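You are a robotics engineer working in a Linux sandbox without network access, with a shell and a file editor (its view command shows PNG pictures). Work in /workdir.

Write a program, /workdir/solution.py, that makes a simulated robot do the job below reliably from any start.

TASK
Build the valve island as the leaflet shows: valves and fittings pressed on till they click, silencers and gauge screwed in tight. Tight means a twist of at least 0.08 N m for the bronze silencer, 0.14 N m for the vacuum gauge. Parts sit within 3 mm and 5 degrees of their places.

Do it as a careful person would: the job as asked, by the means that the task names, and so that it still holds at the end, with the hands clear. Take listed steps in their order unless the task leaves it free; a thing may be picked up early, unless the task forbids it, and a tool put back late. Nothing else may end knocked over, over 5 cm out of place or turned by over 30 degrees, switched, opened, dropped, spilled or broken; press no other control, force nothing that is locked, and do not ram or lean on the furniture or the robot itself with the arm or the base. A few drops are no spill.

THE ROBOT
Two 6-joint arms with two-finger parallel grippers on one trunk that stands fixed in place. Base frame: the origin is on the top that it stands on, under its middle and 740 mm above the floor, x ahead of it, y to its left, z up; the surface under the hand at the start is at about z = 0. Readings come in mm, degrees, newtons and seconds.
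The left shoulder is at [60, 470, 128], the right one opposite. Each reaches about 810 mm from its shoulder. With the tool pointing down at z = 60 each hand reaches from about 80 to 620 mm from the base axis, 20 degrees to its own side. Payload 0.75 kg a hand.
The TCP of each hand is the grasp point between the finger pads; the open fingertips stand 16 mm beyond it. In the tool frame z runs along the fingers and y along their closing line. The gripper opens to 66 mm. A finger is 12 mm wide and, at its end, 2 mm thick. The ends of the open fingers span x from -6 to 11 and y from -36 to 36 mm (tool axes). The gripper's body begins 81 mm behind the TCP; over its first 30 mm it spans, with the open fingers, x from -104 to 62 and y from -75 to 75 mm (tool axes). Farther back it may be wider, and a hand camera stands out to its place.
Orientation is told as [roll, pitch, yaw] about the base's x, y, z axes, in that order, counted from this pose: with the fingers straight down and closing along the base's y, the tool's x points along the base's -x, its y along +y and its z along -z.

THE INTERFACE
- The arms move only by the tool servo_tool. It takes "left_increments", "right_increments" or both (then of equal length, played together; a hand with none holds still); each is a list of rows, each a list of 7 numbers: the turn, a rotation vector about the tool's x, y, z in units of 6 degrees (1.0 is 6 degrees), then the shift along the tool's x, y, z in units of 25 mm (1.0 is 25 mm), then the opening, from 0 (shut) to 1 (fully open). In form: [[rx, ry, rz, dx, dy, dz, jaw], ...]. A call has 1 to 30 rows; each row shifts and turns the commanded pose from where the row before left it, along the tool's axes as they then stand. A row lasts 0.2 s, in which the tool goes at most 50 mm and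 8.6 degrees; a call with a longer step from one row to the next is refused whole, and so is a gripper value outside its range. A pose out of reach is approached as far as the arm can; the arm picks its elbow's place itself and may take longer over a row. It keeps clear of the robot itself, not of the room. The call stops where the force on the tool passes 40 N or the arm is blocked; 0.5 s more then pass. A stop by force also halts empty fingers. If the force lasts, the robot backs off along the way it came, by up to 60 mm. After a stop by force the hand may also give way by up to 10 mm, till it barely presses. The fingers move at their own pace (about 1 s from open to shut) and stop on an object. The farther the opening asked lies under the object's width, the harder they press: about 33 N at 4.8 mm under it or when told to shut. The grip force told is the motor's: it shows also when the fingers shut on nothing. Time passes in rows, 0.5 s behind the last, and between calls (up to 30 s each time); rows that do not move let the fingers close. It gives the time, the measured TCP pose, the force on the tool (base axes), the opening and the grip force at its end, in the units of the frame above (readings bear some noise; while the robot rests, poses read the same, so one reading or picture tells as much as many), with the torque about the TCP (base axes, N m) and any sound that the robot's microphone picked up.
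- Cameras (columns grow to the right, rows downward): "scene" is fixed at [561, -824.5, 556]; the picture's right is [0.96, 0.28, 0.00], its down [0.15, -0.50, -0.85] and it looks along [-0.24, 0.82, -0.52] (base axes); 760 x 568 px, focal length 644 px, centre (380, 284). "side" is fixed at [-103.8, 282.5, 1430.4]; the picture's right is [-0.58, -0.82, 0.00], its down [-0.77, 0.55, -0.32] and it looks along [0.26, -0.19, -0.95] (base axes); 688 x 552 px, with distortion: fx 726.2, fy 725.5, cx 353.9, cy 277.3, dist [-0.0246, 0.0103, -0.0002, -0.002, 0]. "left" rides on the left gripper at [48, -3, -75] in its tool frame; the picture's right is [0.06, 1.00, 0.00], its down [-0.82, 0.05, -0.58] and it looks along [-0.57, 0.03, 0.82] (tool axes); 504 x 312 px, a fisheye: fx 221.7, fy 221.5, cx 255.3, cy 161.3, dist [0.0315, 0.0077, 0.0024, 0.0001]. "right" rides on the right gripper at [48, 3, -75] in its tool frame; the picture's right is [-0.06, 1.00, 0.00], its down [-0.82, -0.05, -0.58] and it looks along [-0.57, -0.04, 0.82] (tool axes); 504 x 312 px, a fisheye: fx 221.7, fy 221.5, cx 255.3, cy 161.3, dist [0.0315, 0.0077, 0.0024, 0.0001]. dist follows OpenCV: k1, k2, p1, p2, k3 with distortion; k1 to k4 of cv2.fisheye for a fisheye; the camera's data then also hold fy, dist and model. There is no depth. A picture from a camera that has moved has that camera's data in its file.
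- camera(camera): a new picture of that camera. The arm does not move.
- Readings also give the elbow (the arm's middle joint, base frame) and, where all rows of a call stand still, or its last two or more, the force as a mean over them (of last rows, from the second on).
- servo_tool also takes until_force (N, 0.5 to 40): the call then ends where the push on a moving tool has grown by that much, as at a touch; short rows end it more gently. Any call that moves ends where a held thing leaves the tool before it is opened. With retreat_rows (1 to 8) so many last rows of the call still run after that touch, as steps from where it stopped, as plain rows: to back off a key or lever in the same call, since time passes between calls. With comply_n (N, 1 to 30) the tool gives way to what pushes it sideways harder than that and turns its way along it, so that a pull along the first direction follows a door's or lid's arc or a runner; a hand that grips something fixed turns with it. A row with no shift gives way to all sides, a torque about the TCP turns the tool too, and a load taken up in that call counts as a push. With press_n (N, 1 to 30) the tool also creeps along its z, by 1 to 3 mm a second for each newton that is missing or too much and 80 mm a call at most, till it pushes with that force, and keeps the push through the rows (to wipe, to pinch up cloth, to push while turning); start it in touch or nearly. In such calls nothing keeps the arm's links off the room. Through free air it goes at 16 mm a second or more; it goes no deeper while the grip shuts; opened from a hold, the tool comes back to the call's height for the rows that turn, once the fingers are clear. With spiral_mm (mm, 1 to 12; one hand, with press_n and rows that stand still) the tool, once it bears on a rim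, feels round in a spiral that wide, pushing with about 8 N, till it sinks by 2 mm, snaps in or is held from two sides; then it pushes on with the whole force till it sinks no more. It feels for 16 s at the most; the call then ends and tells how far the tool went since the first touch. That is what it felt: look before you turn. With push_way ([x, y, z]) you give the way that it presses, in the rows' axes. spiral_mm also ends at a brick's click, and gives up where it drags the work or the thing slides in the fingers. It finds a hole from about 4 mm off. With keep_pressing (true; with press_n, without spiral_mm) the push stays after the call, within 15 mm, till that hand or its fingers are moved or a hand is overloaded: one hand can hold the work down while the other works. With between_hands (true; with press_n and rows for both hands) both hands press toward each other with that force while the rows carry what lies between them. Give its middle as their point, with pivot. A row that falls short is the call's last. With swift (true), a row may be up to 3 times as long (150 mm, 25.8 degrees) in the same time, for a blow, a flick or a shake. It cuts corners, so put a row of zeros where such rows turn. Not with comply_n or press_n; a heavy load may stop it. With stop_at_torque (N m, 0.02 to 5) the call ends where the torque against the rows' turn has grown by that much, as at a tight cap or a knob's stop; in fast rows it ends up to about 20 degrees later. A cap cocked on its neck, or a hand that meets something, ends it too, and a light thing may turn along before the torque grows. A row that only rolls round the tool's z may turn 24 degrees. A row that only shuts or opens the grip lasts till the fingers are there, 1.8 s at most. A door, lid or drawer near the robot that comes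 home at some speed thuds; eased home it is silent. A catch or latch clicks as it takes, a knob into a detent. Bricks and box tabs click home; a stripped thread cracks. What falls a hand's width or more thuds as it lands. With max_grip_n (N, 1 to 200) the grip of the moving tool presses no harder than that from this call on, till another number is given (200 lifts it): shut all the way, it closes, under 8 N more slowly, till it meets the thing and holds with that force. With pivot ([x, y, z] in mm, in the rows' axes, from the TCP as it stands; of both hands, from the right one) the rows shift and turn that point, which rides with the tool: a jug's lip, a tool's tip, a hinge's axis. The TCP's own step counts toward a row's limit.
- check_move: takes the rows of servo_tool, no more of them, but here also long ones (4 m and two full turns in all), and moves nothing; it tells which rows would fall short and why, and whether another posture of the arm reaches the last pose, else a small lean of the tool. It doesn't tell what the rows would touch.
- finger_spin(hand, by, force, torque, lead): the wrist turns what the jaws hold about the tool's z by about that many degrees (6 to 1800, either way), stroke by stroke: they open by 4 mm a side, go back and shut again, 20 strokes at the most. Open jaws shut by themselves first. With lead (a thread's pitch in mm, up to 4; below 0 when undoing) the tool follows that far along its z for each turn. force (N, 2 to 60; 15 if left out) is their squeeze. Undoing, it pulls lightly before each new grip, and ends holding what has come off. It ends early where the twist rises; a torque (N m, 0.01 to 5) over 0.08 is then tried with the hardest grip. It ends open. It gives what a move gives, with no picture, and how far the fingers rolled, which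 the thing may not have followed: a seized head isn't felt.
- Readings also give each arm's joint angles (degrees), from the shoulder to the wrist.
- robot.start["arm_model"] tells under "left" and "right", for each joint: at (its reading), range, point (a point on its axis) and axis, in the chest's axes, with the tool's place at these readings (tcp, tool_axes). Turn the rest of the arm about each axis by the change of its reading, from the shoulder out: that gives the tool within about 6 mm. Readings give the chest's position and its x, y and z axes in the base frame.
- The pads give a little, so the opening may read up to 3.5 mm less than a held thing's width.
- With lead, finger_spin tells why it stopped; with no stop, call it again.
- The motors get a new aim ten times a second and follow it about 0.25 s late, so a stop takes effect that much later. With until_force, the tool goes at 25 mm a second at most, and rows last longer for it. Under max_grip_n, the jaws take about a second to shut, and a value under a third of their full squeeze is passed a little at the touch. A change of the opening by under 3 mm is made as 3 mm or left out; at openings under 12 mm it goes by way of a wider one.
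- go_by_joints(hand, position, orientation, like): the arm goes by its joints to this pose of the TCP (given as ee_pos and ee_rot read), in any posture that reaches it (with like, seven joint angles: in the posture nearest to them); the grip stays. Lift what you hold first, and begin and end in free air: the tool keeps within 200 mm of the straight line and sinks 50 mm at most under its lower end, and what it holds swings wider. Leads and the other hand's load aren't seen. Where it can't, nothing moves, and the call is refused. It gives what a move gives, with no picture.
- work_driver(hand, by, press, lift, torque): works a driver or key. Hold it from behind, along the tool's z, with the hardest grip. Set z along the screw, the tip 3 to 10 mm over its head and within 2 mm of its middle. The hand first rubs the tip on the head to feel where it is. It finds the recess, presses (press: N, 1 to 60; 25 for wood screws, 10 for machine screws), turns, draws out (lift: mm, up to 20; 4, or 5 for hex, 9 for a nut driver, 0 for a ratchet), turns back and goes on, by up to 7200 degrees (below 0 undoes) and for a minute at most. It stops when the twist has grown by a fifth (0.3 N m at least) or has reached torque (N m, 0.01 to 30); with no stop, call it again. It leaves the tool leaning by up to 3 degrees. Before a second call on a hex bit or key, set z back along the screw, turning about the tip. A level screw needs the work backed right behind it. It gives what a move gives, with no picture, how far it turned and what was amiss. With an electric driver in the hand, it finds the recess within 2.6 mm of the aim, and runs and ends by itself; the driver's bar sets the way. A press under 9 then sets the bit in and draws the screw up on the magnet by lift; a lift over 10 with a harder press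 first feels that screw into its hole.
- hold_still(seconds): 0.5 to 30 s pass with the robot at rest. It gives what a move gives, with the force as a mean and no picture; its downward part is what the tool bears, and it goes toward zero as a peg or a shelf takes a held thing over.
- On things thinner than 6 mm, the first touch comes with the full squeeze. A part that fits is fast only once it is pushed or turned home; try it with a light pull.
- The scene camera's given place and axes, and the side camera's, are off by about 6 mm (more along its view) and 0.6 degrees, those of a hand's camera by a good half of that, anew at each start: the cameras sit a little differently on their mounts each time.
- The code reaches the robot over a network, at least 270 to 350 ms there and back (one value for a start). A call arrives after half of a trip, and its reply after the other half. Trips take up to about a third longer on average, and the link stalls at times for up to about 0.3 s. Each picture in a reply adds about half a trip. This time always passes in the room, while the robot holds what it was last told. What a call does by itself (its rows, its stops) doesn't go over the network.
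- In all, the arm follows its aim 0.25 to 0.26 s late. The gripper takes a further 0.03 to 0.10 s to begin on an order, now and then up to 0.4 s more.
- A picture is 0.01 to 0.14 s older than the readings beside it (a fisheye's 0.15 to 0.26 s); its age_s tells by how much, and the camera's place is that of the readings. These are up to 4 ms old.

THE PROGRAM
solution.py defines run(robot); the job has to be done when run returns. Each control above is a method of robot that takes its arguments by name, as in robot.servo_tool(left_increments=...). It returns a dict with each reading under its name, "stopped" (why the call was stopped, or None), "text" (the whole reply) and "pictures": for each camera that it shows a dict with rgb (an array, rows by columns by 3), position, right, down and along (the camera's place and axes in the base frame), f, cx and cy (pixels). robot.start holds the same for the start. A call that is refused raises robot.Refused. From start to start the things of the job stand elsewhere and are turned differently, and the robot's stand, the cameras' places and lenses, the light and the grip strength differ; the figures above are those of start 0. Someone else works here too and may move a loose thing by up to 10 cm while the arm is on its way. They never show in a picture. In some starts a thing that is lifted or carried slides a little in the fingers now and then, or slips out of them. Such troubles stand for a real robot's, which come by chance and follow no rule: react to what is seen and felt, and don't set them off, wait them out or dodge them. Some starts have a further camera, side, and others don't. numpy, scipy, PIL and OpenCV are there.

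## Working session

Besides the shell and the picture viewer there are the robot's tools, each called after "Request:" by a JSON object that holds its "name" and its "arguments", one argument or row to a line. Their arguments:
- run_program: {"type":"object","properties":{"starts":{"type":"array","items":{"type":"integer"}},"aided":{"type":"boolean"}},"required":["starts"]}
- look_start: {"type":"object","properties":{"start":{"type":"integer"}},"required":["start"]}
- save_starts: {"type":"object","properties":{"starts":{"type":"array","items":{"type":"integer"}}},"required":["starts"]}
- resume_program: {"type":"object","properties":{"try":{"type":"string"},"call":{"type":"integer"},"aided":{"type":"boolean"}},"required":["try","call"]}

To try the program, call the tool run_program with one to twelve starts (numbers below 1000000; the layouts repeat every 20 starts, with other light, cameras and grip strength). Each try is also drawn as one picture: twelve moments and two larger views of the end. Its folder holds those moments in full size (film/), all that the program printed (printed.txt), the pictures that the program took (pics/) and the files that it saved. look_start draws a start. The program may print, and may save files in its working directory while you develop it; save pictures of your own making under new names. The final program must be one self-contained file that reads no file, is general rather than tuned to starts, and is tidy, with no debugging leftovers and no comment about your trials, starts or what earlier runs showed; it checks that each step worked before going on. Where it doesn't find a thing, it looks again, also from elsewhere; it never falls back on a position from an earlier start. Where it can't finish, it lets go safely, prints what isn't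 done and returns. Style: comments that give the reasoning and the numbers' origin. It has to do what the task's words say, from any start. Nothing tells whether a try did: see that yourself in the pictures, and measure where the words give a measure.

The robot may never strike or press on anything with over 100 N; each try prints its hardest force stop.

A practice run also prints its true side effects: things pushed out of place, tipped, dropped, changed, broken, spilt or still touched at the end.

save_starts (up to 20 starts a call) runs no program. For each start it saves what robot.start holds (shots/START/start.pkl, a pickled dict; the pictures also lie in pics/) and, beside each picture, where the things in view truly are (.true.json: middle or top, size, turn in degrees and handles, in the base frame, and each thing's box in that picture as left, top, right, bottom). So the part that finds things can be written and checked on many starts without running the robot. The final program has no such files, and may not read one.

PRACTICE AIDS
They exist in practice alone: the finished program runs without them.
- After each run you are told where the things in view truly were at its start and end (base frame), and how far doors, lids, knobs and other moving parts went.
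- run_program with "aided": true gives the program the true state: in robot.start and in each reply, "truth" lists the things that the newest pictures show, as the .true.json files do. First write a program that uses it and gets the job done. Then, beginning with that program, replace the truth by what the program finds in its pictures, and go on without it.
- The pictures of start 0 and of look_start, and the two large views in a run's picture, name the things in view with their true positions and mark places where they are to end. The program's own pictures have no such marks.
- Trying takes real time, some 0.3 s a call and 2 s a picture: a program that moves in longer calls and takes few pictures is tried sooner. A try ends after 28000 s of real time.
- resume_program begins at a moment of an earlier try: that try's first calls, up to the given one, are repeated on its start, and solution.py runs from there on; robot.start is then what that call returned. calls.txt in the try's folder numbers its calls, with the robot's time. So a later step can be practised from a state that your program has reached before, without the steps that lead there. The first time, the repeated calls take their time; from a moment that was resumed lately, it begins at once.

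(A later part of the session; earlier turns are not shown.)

```bash
cd /workdir && ls -la . src dev tmp && wc -l src/*.py && cat build.sh && cat src/a_head.py src/b_arm.py
```

```text
.:
total 88
drwxr-xr-x  9 agent agent  4096 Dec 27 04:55 .
drwxr-xr-x 22 root  root   4096 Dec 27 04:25 ..
-rwxr-xr-x  1 agent agent   180 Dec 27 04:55 build.sh
drwxr-xr-x  2 agent agent  4096 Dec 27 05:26 dev
drwxr-xr-x  2 agent agent  4096 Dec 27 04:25 pics
drwxr-xr-x 13 agent agent  4096 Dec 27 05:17 runs
drwxr-xr-x 22 agent agent  4096 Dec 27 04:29 shots
-rw-r--r--  1 agent agent 41509 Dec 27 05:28 solution.py
drwxr-xr-x  2 agent agent  4096 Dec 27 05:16 src
drwxr-xr-x  3 agent agent  4096 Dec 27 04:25 start0
drwxr-xr-x  2 agent agent  4096 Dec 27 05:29 tmp

dev:
total 120
drwxr-xr-x 2 agent agent  4096 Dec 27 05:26 .
drwxr-xr-x 9 agent agent  4096 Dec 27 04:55 ..
-rw-r--r-- 1 agent agent  1209 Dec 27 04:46 ba.py
-rw-r--r-- 1 agent agent  1286 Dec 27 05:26 cal.py
-rw-r--r-- 1 agent agent  1423 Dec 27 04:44 cam0.py
-rw-r--r-- 1 agent agent  4105 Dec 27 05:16 common.py
-rw-r--r-- 1 agent agent  1448 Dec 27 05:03 dbg.py
-rw-r--r-- 1 agent agent  1487 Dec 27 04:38 e1.py
-rw-r--r-- 1 agent agent  2667 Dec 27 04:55 e2.py
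-rw-r--r-- 1 agent agent  1989 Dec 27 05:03 e3.py
-rw-r--r-- 1 agent agent   893 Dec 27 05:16 e4.py
-rw-r--r-- 1 agent agent  6561 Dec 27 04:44 fit0.py
-rw-r--r-- 1 agent agent  5046 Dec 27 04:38 kin0.py
-rw-r--r-- 1 agent agent 41509 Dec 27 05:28 lib.py
-rw-r--r-- 1 agent agent  1421 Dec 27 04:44 man0.py
-rw-r--r-- 1 agent agent   667 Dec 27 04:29 mont.py
-rw-r--r-- 1 agent agent  1654 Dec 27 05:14 off.py

src:
total 60
drwxr-xr-x 2 agent agent  4096 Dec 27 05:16 .
drwxr-xr-x 9 agent agent  4096 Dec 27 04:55 ..
-rw-r--r-- 1 agent agent  1868 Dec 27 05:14 a_head.py
-rw-r--r-- 1 agent agent 11399 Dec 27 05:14 b_arm.py
-rw-r--r-- 1 agent agent 10228 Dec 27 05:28 c_model.py
-rw-r--r-- 1 agent agent 13373 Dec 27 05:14 d_view.py
-rw-r--r-- 1 agent agent  4641 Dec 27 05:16 e_room.py

tmp:
total 461816
drwxr-xr-x 2 agent agent      4096 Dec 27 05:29 .
drwxr-xr-x 9 agent agent      4096 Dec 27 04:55 ..
-rw-r--r-- 1 agent agent 111032288 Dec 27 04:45 004_start0.pkl
-rw-r--r-- 1 agent agent   3471224 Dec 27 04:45 004_start0.png
-rw-r--r-- 1 agent agent 111032235 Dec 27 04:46 004_start4.pkl
-rw-r--r-- 1 agent agent   3484924 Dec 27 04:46 004_start4.png
-rw-r--r-- 1 agent agent       216 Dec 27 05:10 G.npy
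-rw-r--r-- 1 agent agent   3856764 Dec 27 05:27 a.png
-rw-r--r-- 1 agent agent   2447740 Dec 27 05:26 b.png
-rw-r--r-- 1 agent agent   1400209 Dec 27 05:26 c.png
-rw-r--r-- 1 agent agent      1655 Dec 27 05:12 c1.py
-rw-r--r-- 1 agent agent      1816 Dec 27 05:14 c2.py
-rw-r--r-- 1 agent agent     57530 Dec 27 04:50 calib.pkl
-rw-r--r-- 1 agent agent      1764 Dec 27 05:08 f1.py
-rw-r--r-- 1 agent agent       965 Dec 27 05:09 f2.py
-rw-r--r-- 1 agent agent      4010 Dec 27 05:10 f3.py
-rw-r--r-- 1 agent agent       712 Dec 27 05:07 k.py
-rw-r--r-- 1 agent agent       892 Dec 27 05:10 m1.py
-rw-r--r-- 1 agent agent 222067254 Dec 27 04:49 manviews.pkl
-rw-r--r-- 1 agent agent      3744 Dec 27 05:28 p1.py
-rw-r--r-- 1 agent agent      6443 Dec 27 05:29 poses.pkl
-rw-r--r-- 1 agent agent       538 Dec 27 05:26 s1.py
-rw-r--r-- 1 agent agent       481 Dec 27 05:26 s2.py
-rw-r--r-- 1 agent agent   2436609 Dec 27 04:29 sc0.png
-rw-r--r-- 1 agent agent   2570467 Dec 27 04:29 sc12.png
-rw-r--r-- 1 agent agent    807071 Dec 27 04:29 sc18.png
-rw-r--r-- 1 agent agent   2429328 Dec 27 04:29 sc6.png
-rw-r--r-- 1 agent agent   2816637 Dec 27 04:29 sd0.png
-rw-r--r-- 1 agent agent   2839355 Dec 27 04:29 sd10.png
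-rw-r--r-- 1 agent agent     11374 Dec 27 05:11 sight_004_start0.pkl
-rw-r--r-- 1 agent agent     11374 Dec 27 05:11 sight_004_start4.pkl
-rw-r--r-- 1 agent agent       596 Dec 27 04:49 t.py
-rw-r--r-- 1 agent agent      1704 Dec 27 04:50 t2.py
-rw-r--r-- 1 agent agent       681 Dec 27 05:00 t3.py
-rw-r--r-- 1 agent agent       466 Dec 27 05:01 v1.py
-rw-r--r-- 1 agent agent       399 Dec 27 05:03 v2.py
-rw-r--r-- 1 agent agent       523 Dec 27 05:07 v3.py
   81 src/a_head.py
  217 src/b_arm.py
  166 src/c_model.py
  240 src/d_view.py
   82 src/e_room.py
  786 total
#!/bin/bash
# usage: build.sh [dev files...]
cd /workdir; cat src/*.py > dev/lib.py; cat src/*.py "$@" > solution.py; python3 -c "import ast;ast.parse(open('solution.py').read())"
"""Builds the valve island with two arms."""
import cv2
import numpy as np
from scipy.optimize import least_squares
from scipy.spatial import ConvexHull
from scipy.spatial.transform import Rotation

cv2.setNumThreads(1)


class Trouble(Exception):
    """A step did not work out; the caller looks again and plans anew."""


# ---------------------------------------------------------------- poses (4 x 4, mm and degrees)

def shift(x=0.0, y=0.0, z=0.0):
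    pose = np.eye(4)
    pose[:3, 3] = x, y, z
    return pose


def _turn(i, j, degrees):
    c, s = np.cos(np.radians(degrees)), np.sin(np.radians(degrees))
    pose = np.eye(4)
    pose[i, i], pose[i, j], pose[j, i], pose[j, j] = c, -s, s, c
    return pose


def rot_x(degrees):
    return _turn(1, 2, degrees)


def rot_y(degrees):
    return _turn(2, 0, degrees)


def rot_z(degrees):
    return _turn(0, 1, degrees)


def make_pose(axes, place):
    pose = np.eye(4)
    pose[:3, :3], pose[:3, 3] = axes, place
    return pose


def inverse(pose):
    return make_pose(pose[:3, :3].T, -pose[:3, :3].T @ pose[:3, 3])


def apply(pose, points):
    return np.asarray(points, float) @ pose[:3, :3].T + pose[:3, 3]


def from_vector(six):
    """Pose from a shift and a rotation vector."""
    return make_pose(Rotation.from_rotvec(six[3:], degrees=True).as_matrix(), six[:3])


def to_vector(pose):
    return np.r_[pose[:3, 3], Rotation.from_matrix(pose[:3, :3]).as_rotvec(degrees=True)]


def between(a, b, share):
    return a @ from_vector(to_vector(inverse(a) @ b) * share)


def wrap(degrees):
    return (degrees + 180) % 360 - 180


def heading(vector):
    return np.degrees(np.arctan2(vector[1], vector[0]))


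def unit(vector):
    return vector / (np.linalg.norm(vector, axis=-1, keepdims=True) + 1e-12)


FINGERS_DOWN = rot_y(180)       # the tool's pose that the readings' angles are counted from


# ---------------------------------------------------------------- the arms

# Link lengths and joint ranges as robot.start["arm_model"] gives them. Its third joint is fixed and left out.
UPPER_ARM = np.array([59.55, 0.0, 300.0])
FOREARM, WRIST_TO_TCP = 300.0, 199.7
JOINT_LOW = np.array([-175.0, -104, 2, -175, -105, -175])
JOINT_HIGH = np.array([175.0, 70, 178, 175, 126, 175])
SIGN = {"left": -1, "right": 1}         # the left arm counts its waist and its two rolls the other way round
FULL_GAP = 66.0


def shoulder_of(side):
    return np.array([60.0, -470.0 * SIGN[side], 128.0])


def links(side, q):
    """The frames of the upper arm (at the shoulder), the forearm (at the elbow), the wrist and the tool."""
    s = SIGN[side]
    upper = shift(*shoulder_of(side)) @ rot_z(s * q[0]) @ rot_y(q[1])
    fore = upper @ shift(*UPPER_ARM) @ rot_y(q[2])
    wrist = fore @ shift(z=FOREARM) @ rot_z(s * q[3])
    return upper, fore, wrist, wrist @ rot_y(q[4]) @ rot_z(s * q[5]) @ shift(z=WRIST_TO_TCP)


def forward(side, q):
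    return links(side, q)[3]


def jacobian(side, q):
    """Columns: the TCP's shift (mm) and the tool's turn (degrees) for a degree of each joint."""
    upper, fore, wrist, tool = links(side, q)
    s = SIGN[side]
    axes = np.array([[0, 0, s], upper[:3, 1], fore[:3, 1], s * wrist[:3, 2], wrist[:3, 1], s * tool[:3, 2]])
    points = np.array([f[:3, 3] for f in (upper, upper, fore, wrist, wrist, wrist)])
    return np.vstack([np.radians(np.cross(axes, tool[:3, 3] - points)).T, axes.T])


def backward(side, tools):
    """Joint angles (elbow up, wrist not flipped) for one tool pose or a stack of them; NaN where out of reach."""
    s = SIGN[side]
    wrist = tools[..., :3, 3] - WRIST_TO_TCP * tools[..., :3, 2] - shoulder_of(side)
    waist = np.arctan2(wrist[..., 1], wrist[..., 0])
    upper, crook = np.linalg.norm(UPPER_ARM), np.arctan2(UPPER_ARM[0], UPPER_ARM[2])
    cos_bend = ((wrist ** 2).sum(-1) - upper ** 2 - FOREARM ** 2) / (2 * upper * FOREARM)
    bend = np.arccos(np.where(np.abs(cos_bend) < 1, cos_bend, np.nan))
    lean = (np.arctan2(np.hypot(wrist[..., 0], wrist[..., 1]), wrist[..., 2])
            - np.arctan2(FOREARM * np.sin(bend), upper + FOREARM * cos_bend))
    cw, sw, cp, sp = np.cos(waist), np.sin(waist), np.cos(lean + bend), np.sin(lean + bend)
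    fore = np.stack([np.stack(row, -1) for row in
                     ((cw * cp, sw * cp, -sp), (-sw, cw, 0 * cw), (cw * sp, sw * sp, cp))], -2)
    m = fore @ tools[..., :3, :3]
    return np.degrees(np.stack([s * waist, lean - crook, bend + crook, s * np.arctan2(m[..., 1, 2], m[..., 0, 2]),
                                np.arccos(np.clip(m[..., 2, 2], -1, 1)),
                                s * np.arctan2(m[..., 2, 1], -m[..., 2, 0])], -1))


class Arm:
    """One arm. It keeps three things apart: the command, the motors' readings and the true joint angles.

    The true angles are the readings plus six offsets, which calibrate() finds. The readings trail the command by
    the sag and the friction of each joint; moves add that trail to the command beforehand.
    """

    def __init__(self, robot, side):
        self.robot, self.side = robot, side
        self.offset = np.zeros(6)
        self.trail_fix = np.zeros((2, 6))       # what this arm's trail has beyond the rule in trail()
        self.take(robot.start)
        self.jaw = min(1.0, (self.gap + 0.5) / FULL_GAP)
        self.command = self.q.copy()
        self.way = np.zeros(6)                  # the way each joint went last
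        picture = robot.start["pictures"][side]
        axes = Rotation.from_matrix(np.array([picture["right"], picture["down"], picture["along"]]).T).as_matrix()
        self.told_mount = inverse(self.tool) @ make_pose(axes, picture["position"])
        self.mount = self.finger_mount = self.told_mount        # the camera in the tool's frame

    def take(self, reply):
        """Notes a reply's readings. The joint angles come rounded to 0.1 degrees, so the pose refines them."""
        self.reply = reply
        rough = np.delete(reply[self.side + "_joint angles"], 2)
        turn = Rotation.from_euler("xyz", reply[self.side + "_ee_rot"], degrees=True).as_matrix()
        tool = forward(self.side, rough)
        miss = np.r_[reply[self.side + "_ee_pos"] - tool[:3, 3],
                     Rotation.from_matrix(turn @ FINGERS_DOWN[:3, :3] @ tool[:3, :3].T).as_rotvec(degrees=True)]
        weight = np.array([1, 1, 1, 3, 3, 3.0])
        rows = np.vstack([jacobian(self.side, rough) * weight[:, None], 3 * np.eye(6)])
        self.q = rough + np.linalg.lstsq(rows, np.r_[miss * weight, np.zeros(6)], rcond=None)[0]
        self.gap = reply[self.side + "_finger_gap"]
        self.force = np.array(reply[self.side + "_contact_force"])

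    @property
    def tool(self):
        return forward(self.side, self.q + self.offset)

    def joints_for(self, tools):
        return backward(self.side, tools) - self.offset

    def trail(self, q, way):
        """Reading minus command for joints that come to rest after going the given ways (+1, -1).

        The numbers are a fit to a hundred free moves. Only the shoulder's depend on the posture, by the torque
        (N m) with which the arm's weight loads it.
        """
        upper, fore, wrist, tool = links(self.side, q)
        out = unit(np.cross(upper[:3, 1], [0, 0, 1.0]))
        elbow, hand, tcp = ((f[:3, 3] - upper[:3, 3]) @ out / 1000 for f in (fore, wrist, tool))
        load = 9.81 * (0.78 * elbow + 0.92 * hand + 0.36 * tcp)
        rising = np.array([-0.17, -0.25 + 0.07 * load, -0.2, -0.25, -0.25, -0.28]) + self.trail_fix[0]
        falling = np.array([0.17, 0.8 + 0.215 * load, 1.05, 0.25, 0.35, 0.28]) + self.trail_fix[1]
        return np.where(way > 0, rising, np.where(way < 0, falling, (rising + falling) / 2))

    def call(self, control, **arguments):
        self.take(getattr(self.robot, control)(**arguments))
        return self.reply

    def play(self, commands, rest=0, **options):
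        """Sends joint commands as rows, one or more to each, and tells whether all of them were carried out."""
        rows, q = [], self.command
        for goal in commands:
            parts = 1
            while True:
                tools = [forward(self.side, q + (goal - q) * i / parts) for i in range(parts + 1)]
                steps = np.array([to_vector(inverse(a) @ b) for a, b in zip(tools, tools[1:])])
                # A row may go 50 mm and 8.6 degrees.
                if np.linalg.norm(steps[:, :3], axis=1).max() < 48 and np.linalg.norm(steps[:, 3:], axis=1).max() < 8.4:
                    break
                parts += 1
            rows += [[*(step[3:] / 6), *(step[:3] / 25), self.jaw] for step in steps]
            q = goal
        rows += [[0, 0, 0, 0, 0, 0, self.jaw]] * rest
        self.command = q
        for first in range(0, len(rows), 30):
            chunk = [[float(v) for v in row] for row in rows[first:first + 30]]
            reply = self.call("servo_tool", **{self.side + "_increments": chunk}, **options)
            if reply["stopped"] or "out of reach" in reply["text"]:
                self.lose_track()
                return False
        return True

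    def lose_track(self):
        """After a stop the robot has set the command anew, near to where the arm stands."""
        self.command, self.way = self.q.copy(), np.zeros(6)

    def follow(self, path, rest=0, **options):
        """Takes the readings along a path of joint angles, a row to each."""
        commands, q, way = [], self.q, self.way.copy()
        held = self.q - self.command
        for goal in path:
            going = np.abs(goal - q) > 0.02
            turned = going & (np.sign(goal - q) != way)
            way = np.where(going, np.sign(goal - q), way)
            held = np.where(going, self.trail(goal, way), held)
            if not commands and turned.any() and len(path) > 1:
                commands.append(q - held)       # takes up the friction first, so that all joints set off together
            commands.append(goal - held)
            q = goal
        start, done = self.q, self.play(commands, rest, **options)
        if done:
            self.way = way
        return done

    def glide(self, tool, step=6.0, **options):
        """Takes the tool to a pose in a straight line, by step mm a row."""
        start = self.tool
        gap = to_vector(inverse(start) @ tool)
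        count = int(np.ceil(max(np.linalg.norm(gap[:3]) / step, np.linalg.norm(gap[3:]) / min(step, 6.0), 1)))
        path = self.joints_for(np.array([between(start, tool, (i + 1) / count) for i in range(count)]))
        if not np.isfinite(path).all() or np.abs(np.diff(np.vstack([self.q, path]), axis=0)).max() > 40:
            raise Trouble("a straight move is out of reach")
        return self.follow(path, **options)

    def swing(self, goals, **options):
        """Goes through the given joint angles, straight in joint space, at up to 40 mm and 7.5 degrees a row."""
        path, q = [], self.q
        for goal in goals:
            tools = [forward(self.side, q + (goal - q) * i / 8) for i in range(9)]
            steps = np.array([to_vector(inverse(a) @ b) for a, b in zip(tools, tools[1:])])
            count = int(np.ceil(8 * max(np.linalg.norm(steps[:, :3], axis=1).max() / 40,
                                        np.linalg.norm(steps[:, 3:], axis=1).max() / 7.5, 0.1)))
            path += [q + (goal - q) * (i + 1) / count for i in range(count)]
            q = goal
        return self.follow(path, **options)

    def settle(self, tool, tolerance=0.5, tries=6):
        """Nudges the joints till the TCP is within tolerance (mm) of a pose near by. Returns what is left."""
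        for attempt in range(tries + 1):
            miss = self.joints_for(tool) - self.q
            moves = jacobian(self.side, self.q) * miss
            left = np.linalg.norm(moves[:3].sum(1))
            if attempt == tries or (left < tolerance and np.linalg.norm(moves[3:].sum(1)) < 1.5 * tolerance):
                return left
            going = np.linalg.norm(moves[:3], axis=0) + np.linalg.norm(moves[3:], axis=0) > 0.45 * tolerance
            way = np.where(going, np.sign(miss), self.way)
            # A joint that turns back must first cross its friction; a little less is asked, so as not to overshoot.
            crossing = 0.85 * (self.trail(self.q, self.way) - self.trail(self.q, way))
            if not self.play([self.command + np.where(going, miss + crossing, 0)]):
                raise Trouble("the arm was stopped")
            self.way = way

    def set_gap(self, gap, rows=1, **options):
        self.jaw = float(np.clip(gap / FULL_GAP, 0, 1))
        self.play([], rows, **options)

    def resync(self):
        """Sets the command to a known pose without moving the arm much; contact calls leave it unknown."""
        goal = self.q - self.trail(self.q, 0.5 * self.way)
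        tool = forward(self.side, goal)
        angles = Rotation.from_matrix((tool @ FINGERS_DOWN)[:3, :3]).as_euler("xyz", degrees=True)
        self.call("go_by_joints", hand=self.side, position=tool[:3, 3].tolist(), orientation=angles.tolist(),
                  like=np.insert(goal, 2, 0).tolist())
        self.command = goal

    def look(self):
        picture = self.robot.camera(camera=self.side)["pictures"][self.side]
        return View(picture, self)
```

```bash
cd /workdir && cat src/c_model.py src/e_room.py
```

```text
# ---------------------------------------------------------------- shapes

class Solid:
    """A convex prism along z, with the colour that it has in pictures. A round one shows no upright creases."""

    def __init__(self, outline, low, high, colour, is_round=False):
        self.outline, self.low, self.high = np.array(outline, float), low, high
        self.flat = high - low < 0.1        # a mere mark on a face: it looks up, or down if it lies at or under z = 0
        self.colour, self.is_round = colour, is_round
        along = unit(np.roll(self.outline, -1, 0) - self.outline)
        sides = np.c_[along[:, 1], -along[:, 0], np.zeros(len(along))]
        self.normals = np.vstack([sides, [0, 0, 1], [0, 0, -1]])
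        self.depths = np.r_[(sides[:, :2] * self.outline).sum(1), high, -low]
        self.corners = np.array([(x, y, z) for z in (low, high) for x, y in self.outline])

    def edge_samples(self, spacing):
        """Rows of: point, tangent, the normals of the two faces that meet there, and whether it is a crease."""
        rows, count = [], len(self.outline)
        for i, corner in enumerate(self.outline):
            following = self.outline[(i + 1) % count]
            edges = [((*corner, self.high), (*following, self.high), count, True),
                     ((*corner, self.low), (*following, self.low), count + 1, True),
                     ((*corner, self.low), (*corner, self.high), (i - 1) % count, not self.is_round)]
            for start, end, other, crease in ([edges[self.high <= 0]] if self.flat else edges):
                start, end = np.array(start), np.array(end)
                n = max(1, round(np.linalg.norm(end - start) / spacing))
                rows += [np.r_[start + (end - start) * (k + 0.5) / n, unit(end - start), self.normals[i],
                               self.normals[other], crease] for k in range(n)]
        return np.array(rows)


def box(x0, x1, y0, y1, low, high, colour):
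    return Solid([(x0, y0), (x1, y0), (x1, y1), (x0, y1)], low, high, colour)


def rod(radius, low, high, colour, x=0.0, y=0.0, sides=20):
    angles = np.arange(sides) * 2 * np.pi / sides
    return Solid(np.c_[x + radius * np.cos(angles), y + radius * np.sin(angles)], low, high, colour, sides > 8)


def mark(radius, z, x=0.0, y=0.0, colour="hole"):
    return rod(radius, z - 0.01, z, colour, x, y, 14 if radius < 8 else 32)


def rounded_plate(half_x, half_y, radius, thickness, colour):
    angles = np.radians([90 * quarter + step for quarter in range(4) for step in (0, 30, 60, 90)])
    middles = np.repeat([(1, 1), (-1, 1), (-1, -1), (1, -1)], 4, 0) * [half_x - radius, half_y - radius]
    return Solid(middles + radius * np.c_[np.cos(angles), np.sin(angles)], 0, thickness, colour, True)


class Shape:
    """Solids in one frame, with points on their edges to be found in pictures."""

    def __init__(self, solids, spacing=1.5):
        self.solids = solids
        samples = [s.edge_samples(max(spacing, np.ptp(s.outline, axis=0).max() / 50)) for s in solids]
        self.owner = np.concatenate([np.full(len(rows), i) for i, rows in enumerate(samples)])
        rows = np.vstack(samples)
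        self.points, self.tangents, self.face_a, self.face_b = (rows[:, i:i + 3] for i in (0, 3, 6, 9))
        self.crease = rows[:, 12] > 0
        self.flat = np.array([s.flat for s in solids])[self.owner]

    def inside(self, points, margin):
        """For each solid, which points lie within margin of it."""
        return np.array([(points @ s.normals.T - s.depths).max(1) < margin for s in self.solids])

    def patches(self, count):
        """About count like patches of the surface: their middles, normals, colours and area."""
        random, found = np.random.default_rng(0), []
        bodies = [s for s in self.solids if not s.flat]
        for solid in bodies:
            hull = ConvexHull(solid.corners)
            corners = solid.corners[hull.simplices]
            areas = np.linalg.norm(np.cross(corners[:, 1] - corners[:, 0], corners[:, 2] - corners[:, 0]), axis=1)
            pick = random.choice(len(areas), int(hull.area), p=areas / areas.sum())     # one to a square millimetre
            points = (random.dirichlet([1, 1, 1], len(pick))[..., None] * corners[pick]).sum(1)
            normals, colours = hull.equations[pick, :3], np.full(len(pick), solid.colour, object)
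            for other, covered in zip(self.solids, self.inside(points + 0.1 * normals, 0.0) | self.inside(points, 0.02)
                                      & np.array([[s.flat] for s in self.solids])):
                colours[covered] = other.colour if other.flat else None
            found += [row for row in zip(points, normals, colours) if row[2]]
        points, normals, colours = (np.array(column) for column in zip(*found))
        chosen, apart = [], np.full(len(points), np.inf)
        while len(chosen) < count:
            chosen.append(apart.argmax())
            apart = np.minimum(apart, np.linalg.norm(points + 2 * normals - (points + 2 * normals)[chosen[-1]], axis=1))
        nearest = np.linalg.norm((points + 2 * normals)[:, None] - (points + 2 * normals)[chosen], axis=2).argmin(1)
        return points[chosen], normals[chosen], colours[chosen], np.bincount(nearest, minlength=count)

    def hides(self, points, eye, owner=None):
        """Which points lie behind one of the solids (other than their own) as seen from eye."""
        hidden = np.zeros(len(points), bool)
        for i, solid in enumerate(self.solids):
            if not solid.flat:
                rate = (eye - points) @ solid.normals.T + 1e-9
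                cross = (solid.depths - 0.15 - points @ solid.normals.T) / rate
                inside = (np.where(rate < 0, cross, 0).max(1).clip(0) < np.where(rate > 0, cross, 1).min(1).clip(None, 1))
                hidden |= inside if owner is None else inside & (owner != i)
        return hidden

    def seen_from(self, eye):
        """The indices of the edge points that show from eye, and whether each lies on its solid's outline."""
        a, b = (((eye - self.points) * face).sum(1) > 0 for face in (self.face_a, self.face_b))
        shown = np.flatnonzero(np.where(self.flat, b, (a != b) | (a & b & self.crease)))
        shown = shown[~self.hides(self.points[shown], eye, self.owner[shown])]
        return shown, (a != b)[shown] | self.flat[shown]


# The manifold block, measured in pictures from all sides. Its x runs along it toward the robot's right, its y away
# from the robot, and z = 0 is the bench.
BLOCK_TOP, PEG_TOP = 36.0, 50.0
STATIONS = (-66.0, -22.0, 22.0, 66.0)
FITTING_ROW, THICK_ROW, THIN_ROW = -36.0, 2.0, 34.0
SILENCER_PORTS, GAUGE_PORT = ((-122.0, 28.0), (-122.0, -28.0)), (122.0, 0.0)
BLOCK = Shape([box(-159.4, 159.4, -64.7, 64.7, 3.8, 8.3, "plate"), box(-145, 145, -55, 55, 8.3, BLOCK_TOP, "metal")]
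              + [rod(4.15, BLOCK_TOP, 49.8, "brass", x, THICK_ROW, 14) for x in STATIONS]
              + [rod(2.8, BLOCK_TOP, 49.8, "brass", x, THIN_ROW, 12) for x in STATIONS]
              + [mark(4.3, BLOCK_TOP, x, FITTING_ROW) for x in STATIONS]
              + [mark(5.1, BLOCK_TOP, x, y) for x, y in (*SILENCER_PORTS, GAUGE_PORT)], 2.0)

# The parts, measured in close views. Each has z up as it is fitted, and its origin in the face that it is seated on.
SEAL = Shape([rounded_plate(12, 28, 4, 4, "seal")] + [mark(5.5, z, 0, y) for y in (-16, 16) for z in (0, 4)])
VALVE = Shape([box(-11, 11, -28, 28, 0, 30, "white"), box(-11, 11, 4, 28, 30, 54, "black"),
               rod(3, 30, 32, "blue", 0, -14, 10), mark(4.6, 0, 0, -16), mark(3.3, 0, 0, 16)])
FITTING = Shape([rod(3.8, -9.5, 0, "brass"), rod(8, 0, 17, "metal"), rod(7, 17, 21, "blue")], 1.2)
SILENCER = Shape([rod(4.5, -8, 0, "brass"), rod(11.55, 0, 8, "brass", sides=6), rod(9.5, 8, 38, "bronze")])
GAUGE = Shape([rod(4.5, -8, 0, "brass"), rod(7, 0, 14, "brass", sides=6), rod(21, 14, 34, "black", sides=36),
               mark(19.3, 34, colour="white")])


def slabs(*sections):
    """The corners of a body that is given by rectangles (z, x0, x1, y0, y1)."""
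    return np.array([(x, y, z) for z, x0, x1, y0, y1 in sections for x in (x0, x1) for y in (y0, y1)], float)


def skin(corners, spacing):
    """Points about spacing apart all over the convex hull of some corners."""
    points = [corners]
    for a, b, c in corners[ConvexHull(corners).simplices]:
        n = int(2 * max(np.linalg.norm(b - a), np.linalg.norm(c - a), np.linalg.norm(c - b)) / spacing) + 1
        i, j = np.tril_indices(n + 1)
        points.append(a + np.outer(n - i, b - a) / n + np.outer(j, c - a) / n)
    points = np.vstack(points)
    return np.vstack([corners, points[np.unique(np.round(points / spacing), axis=0, return_index=True)[1]]])


# The gripper in the tool's frame, measured with the hand cameras. A finger's y counts from half the opening; the
# fingers are wedges that meet at their tips, which lie a little to the camera's side of the TCP.
FINGERTIP = np.array([3.4, 0.0, 15.3])
FINGER = [slabs((15.5, -1.7, 8.6, 0, 2), (-20, -15, 15.5, 3.7, 19), (-37, -21.5, 18.5, 5.4, 26)),
          slabs((-37, -21.5, 19, 5.4, 26), (-43, -23.5, 25.5, 6, 28.5), (-50, -25, 27, 6.7, 28.5), (-58, -25, 23, 7.5, 29)),
          slabs((-57, -25, 19, 7.5, 29), (-80, -25, 19, 7.5, 40))]
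FINGER_EDGES = (((7.0, 0.08, 15.2), (-0.2, 0.08, 15.4), 8), ((-2.6, 0.33, 13.0), (-24.1, 6.3, -45.5), 24),
                ((8.5, 2.95, 13.1), (15.15, 17.75, -20.5), 20))       # from, to, number of points
HAND = [slabs((-78, -33, 27, -73, 73), (-105, -33, 27, -73, 73)),                                   # rail
        slabs((-68, 52, 54, -12, 12), (-80, 27, 63, -12, 12), (-93, 27, 50, -12, 12)),              # camera
        slabs((-94, -105, -103, -22, 22), (-116, -115, -35, -22, 22), (-136, -80, -35, -22, 22)),   # bracket
        slabs((-100, -42, 20, -25, 25), (-140, -42, 42, -42, 42), (-228, -36, 36, -36, 36))]        # wrist
FINGER_SKIN = np.vstack([skin(corners, spacing) for corners, spacing in zip(FINGER, (4, 6, 8))])
HAND_SKIN = np.vstack([skin(corners, spacing) for corners, spacing in zip(HAND, (10, 8, 10, 18))])


def both_fingers(points, gap):
    return [(points + [0, gap / 2, 0]) * [1, side, 1] for side in (-1, 1)]


# ---------------------------------------------------------------- keeping clear

def within_range(q):
    """Whether joint angles keep 4 degrees from the limits, and the arm off its stretched and its wrist's dead pose."""
    with np.errstate(invalid="ignore"):
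        return (((q > JOINT_LOW + 4) & (q < JOINT_HIGH - 4)).all(-1) & (q[..., 2] > 27) & (q[..., 4] > 12)
                & (np.abs(q[..., 3]) < 130))


class Room:
    """All that stands on the bench as a map of heights. What is clear at one height is then clear above it, too."""

    CELL, CORNER, CELLS = 2.0, np.array([-200.0, -1000.0]), (520, 1000)
    # The margins (mm) of the grades of clearance: fingers sideways and downward, then the rest of the hand.
    GRADES = ((2, 0.4, 4, 3), (4, 0.6, 6, 6), (6, 0.8, 10, 10))
    UNDER_WAY = (14, 18, 20, 20)

    def __init__(self, bodies):
        self.heights, self.grown = np.zeros(self.CELLS, np.float32), {}
        for corners in bodies:
            cells = (corners[:, :2] - self.CORNER) / self.CELL
            covered = np.zeros(self.CELLS, np.uint8)
            cv2.fillConvexPoly(covered, cv2.convexHull(np.int32(cells[:, ::-1] * 8)), 1, shift=3)
            where = cv2.findNonZero(covered)
            if where is not None:
                j, i = where.reshape(-1, 2).T
                roofs = ConvexHull(corners, qhull_options="QJ").equations
                roofs = np.unique(roofs[roofs[:, 2] > 0.3].round(3), axis=0)
                tops = -((np.c_[i, j] * self.CELL + self.CORNER) @ roofs[:, :2].T + roofs[:, 3]) / roofs[:, 2]
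                self.heights[i, j] = np.maximum(self.heights[i, j], tops.min(1, initial=corners[:, 2].max()))

    def height(self, points, margin=0):
        """The greatest height within margin of each point."""
        if margin not in self.grown:
            reach = np.arange(-int(margin / self.CELL), int(margin / self.CELL) + 1) * self.CELL
            self.grown[margin] = cv2.dilate(self.heights, np.uint8(np.hypot(reach, reach[:, None]) < margin + 0.9))
        i, j = (np.clip((points[..., k] - self.CORNER[k]) / self.CELL + 0.5, 0, self.CELLS[k] - 1).astype(int) for k in (0, 1))
        return self.grown[margin][i, j]

    def headroom(self, tools, points, margin):
        """For each pose, how far points that ride with it stay above all within margin of them."""
        found = []
        for part in np.array_split(np.float32(tools).reshape(-1, 4, 4), np.size(tools) // 4000 + 1):
            placed = np.float32(points) @ part[:, :3, :3].transpose(0, 2, 1) + part[:, None, :3, 3]
            found.append((placed[..., 2] - self.height(placed, margin)).min(1))
        return np.concatenate(found)

    def clear(self, tools, gap, margins, load=None):
        """For each tool pose, whether the hand (and the points of its load) keep the margins."""
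        tools = np.reshape(tools, (-1, 4, 4))
        fingers = np.vstack(both_fingers(FINGER_SKIN, gap) + ([] if load is None else [load]))
        good = self.headroom(tools, HAND_SKIN, margins[2]) > margins[3]
        good[good] = self.headroom(tools[good], fingers, margins[0]) > margins[1]
        return good

    def grade(self, tools, gap):
        """For each tool pose the number of the widest grade of clearance that it keeps; 0 for none."""
        grades = np.zeros(len(tools), int)
        for number, margins in enumerate(self.GRADES):
            left = np.flatnonzero(grades == number)
            grades[left] += self.clear(tools[left], gap, margins)
        return grades

    def route(self, arm, goal, load=None):
        """Joint angles to pass on the way to goal. The shoulder lifts the hand as far as is needed, at either end."""
        def is_clear(start, end, margins):
            count = int(np.abs((end - start) * [1, 1, 1, 0.5, 0.5, 0.3]).max() / 1.5) + 2
            tools = np.array([forward(arm.side, q + arm.offset) for q in np.linspace(start, end, count)])
            return self.clear(tools, arm.gap, margins, load).all()

        lifts = (0, 4, 8, 13, 20, 30, 45)
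        raised = [{lift: q - [0, lift, 0, 0, 0, 0] for lift in lifts} for q in (arm.q, goal)]
        for first, last in sorted(((a, b) for a in lifts for b in lifts), key=lambda pair: sum(pair) + 0.1 * max(pair)):
            if is_clear(raised[0][first], raised[1][last], self.UNDER_WAY):
                return [raised[0][first]] * (first > 0) + [raised[1][last]] * (last > 0) + [goal]
        raise Trouble("no free way")

    def travel(self, arm, goal, load=None, rest=1):
        if not arm.swing(self.route(arm, goal, load), rest=rest):
            raise Trouble("the arm was stopped on its way")
```

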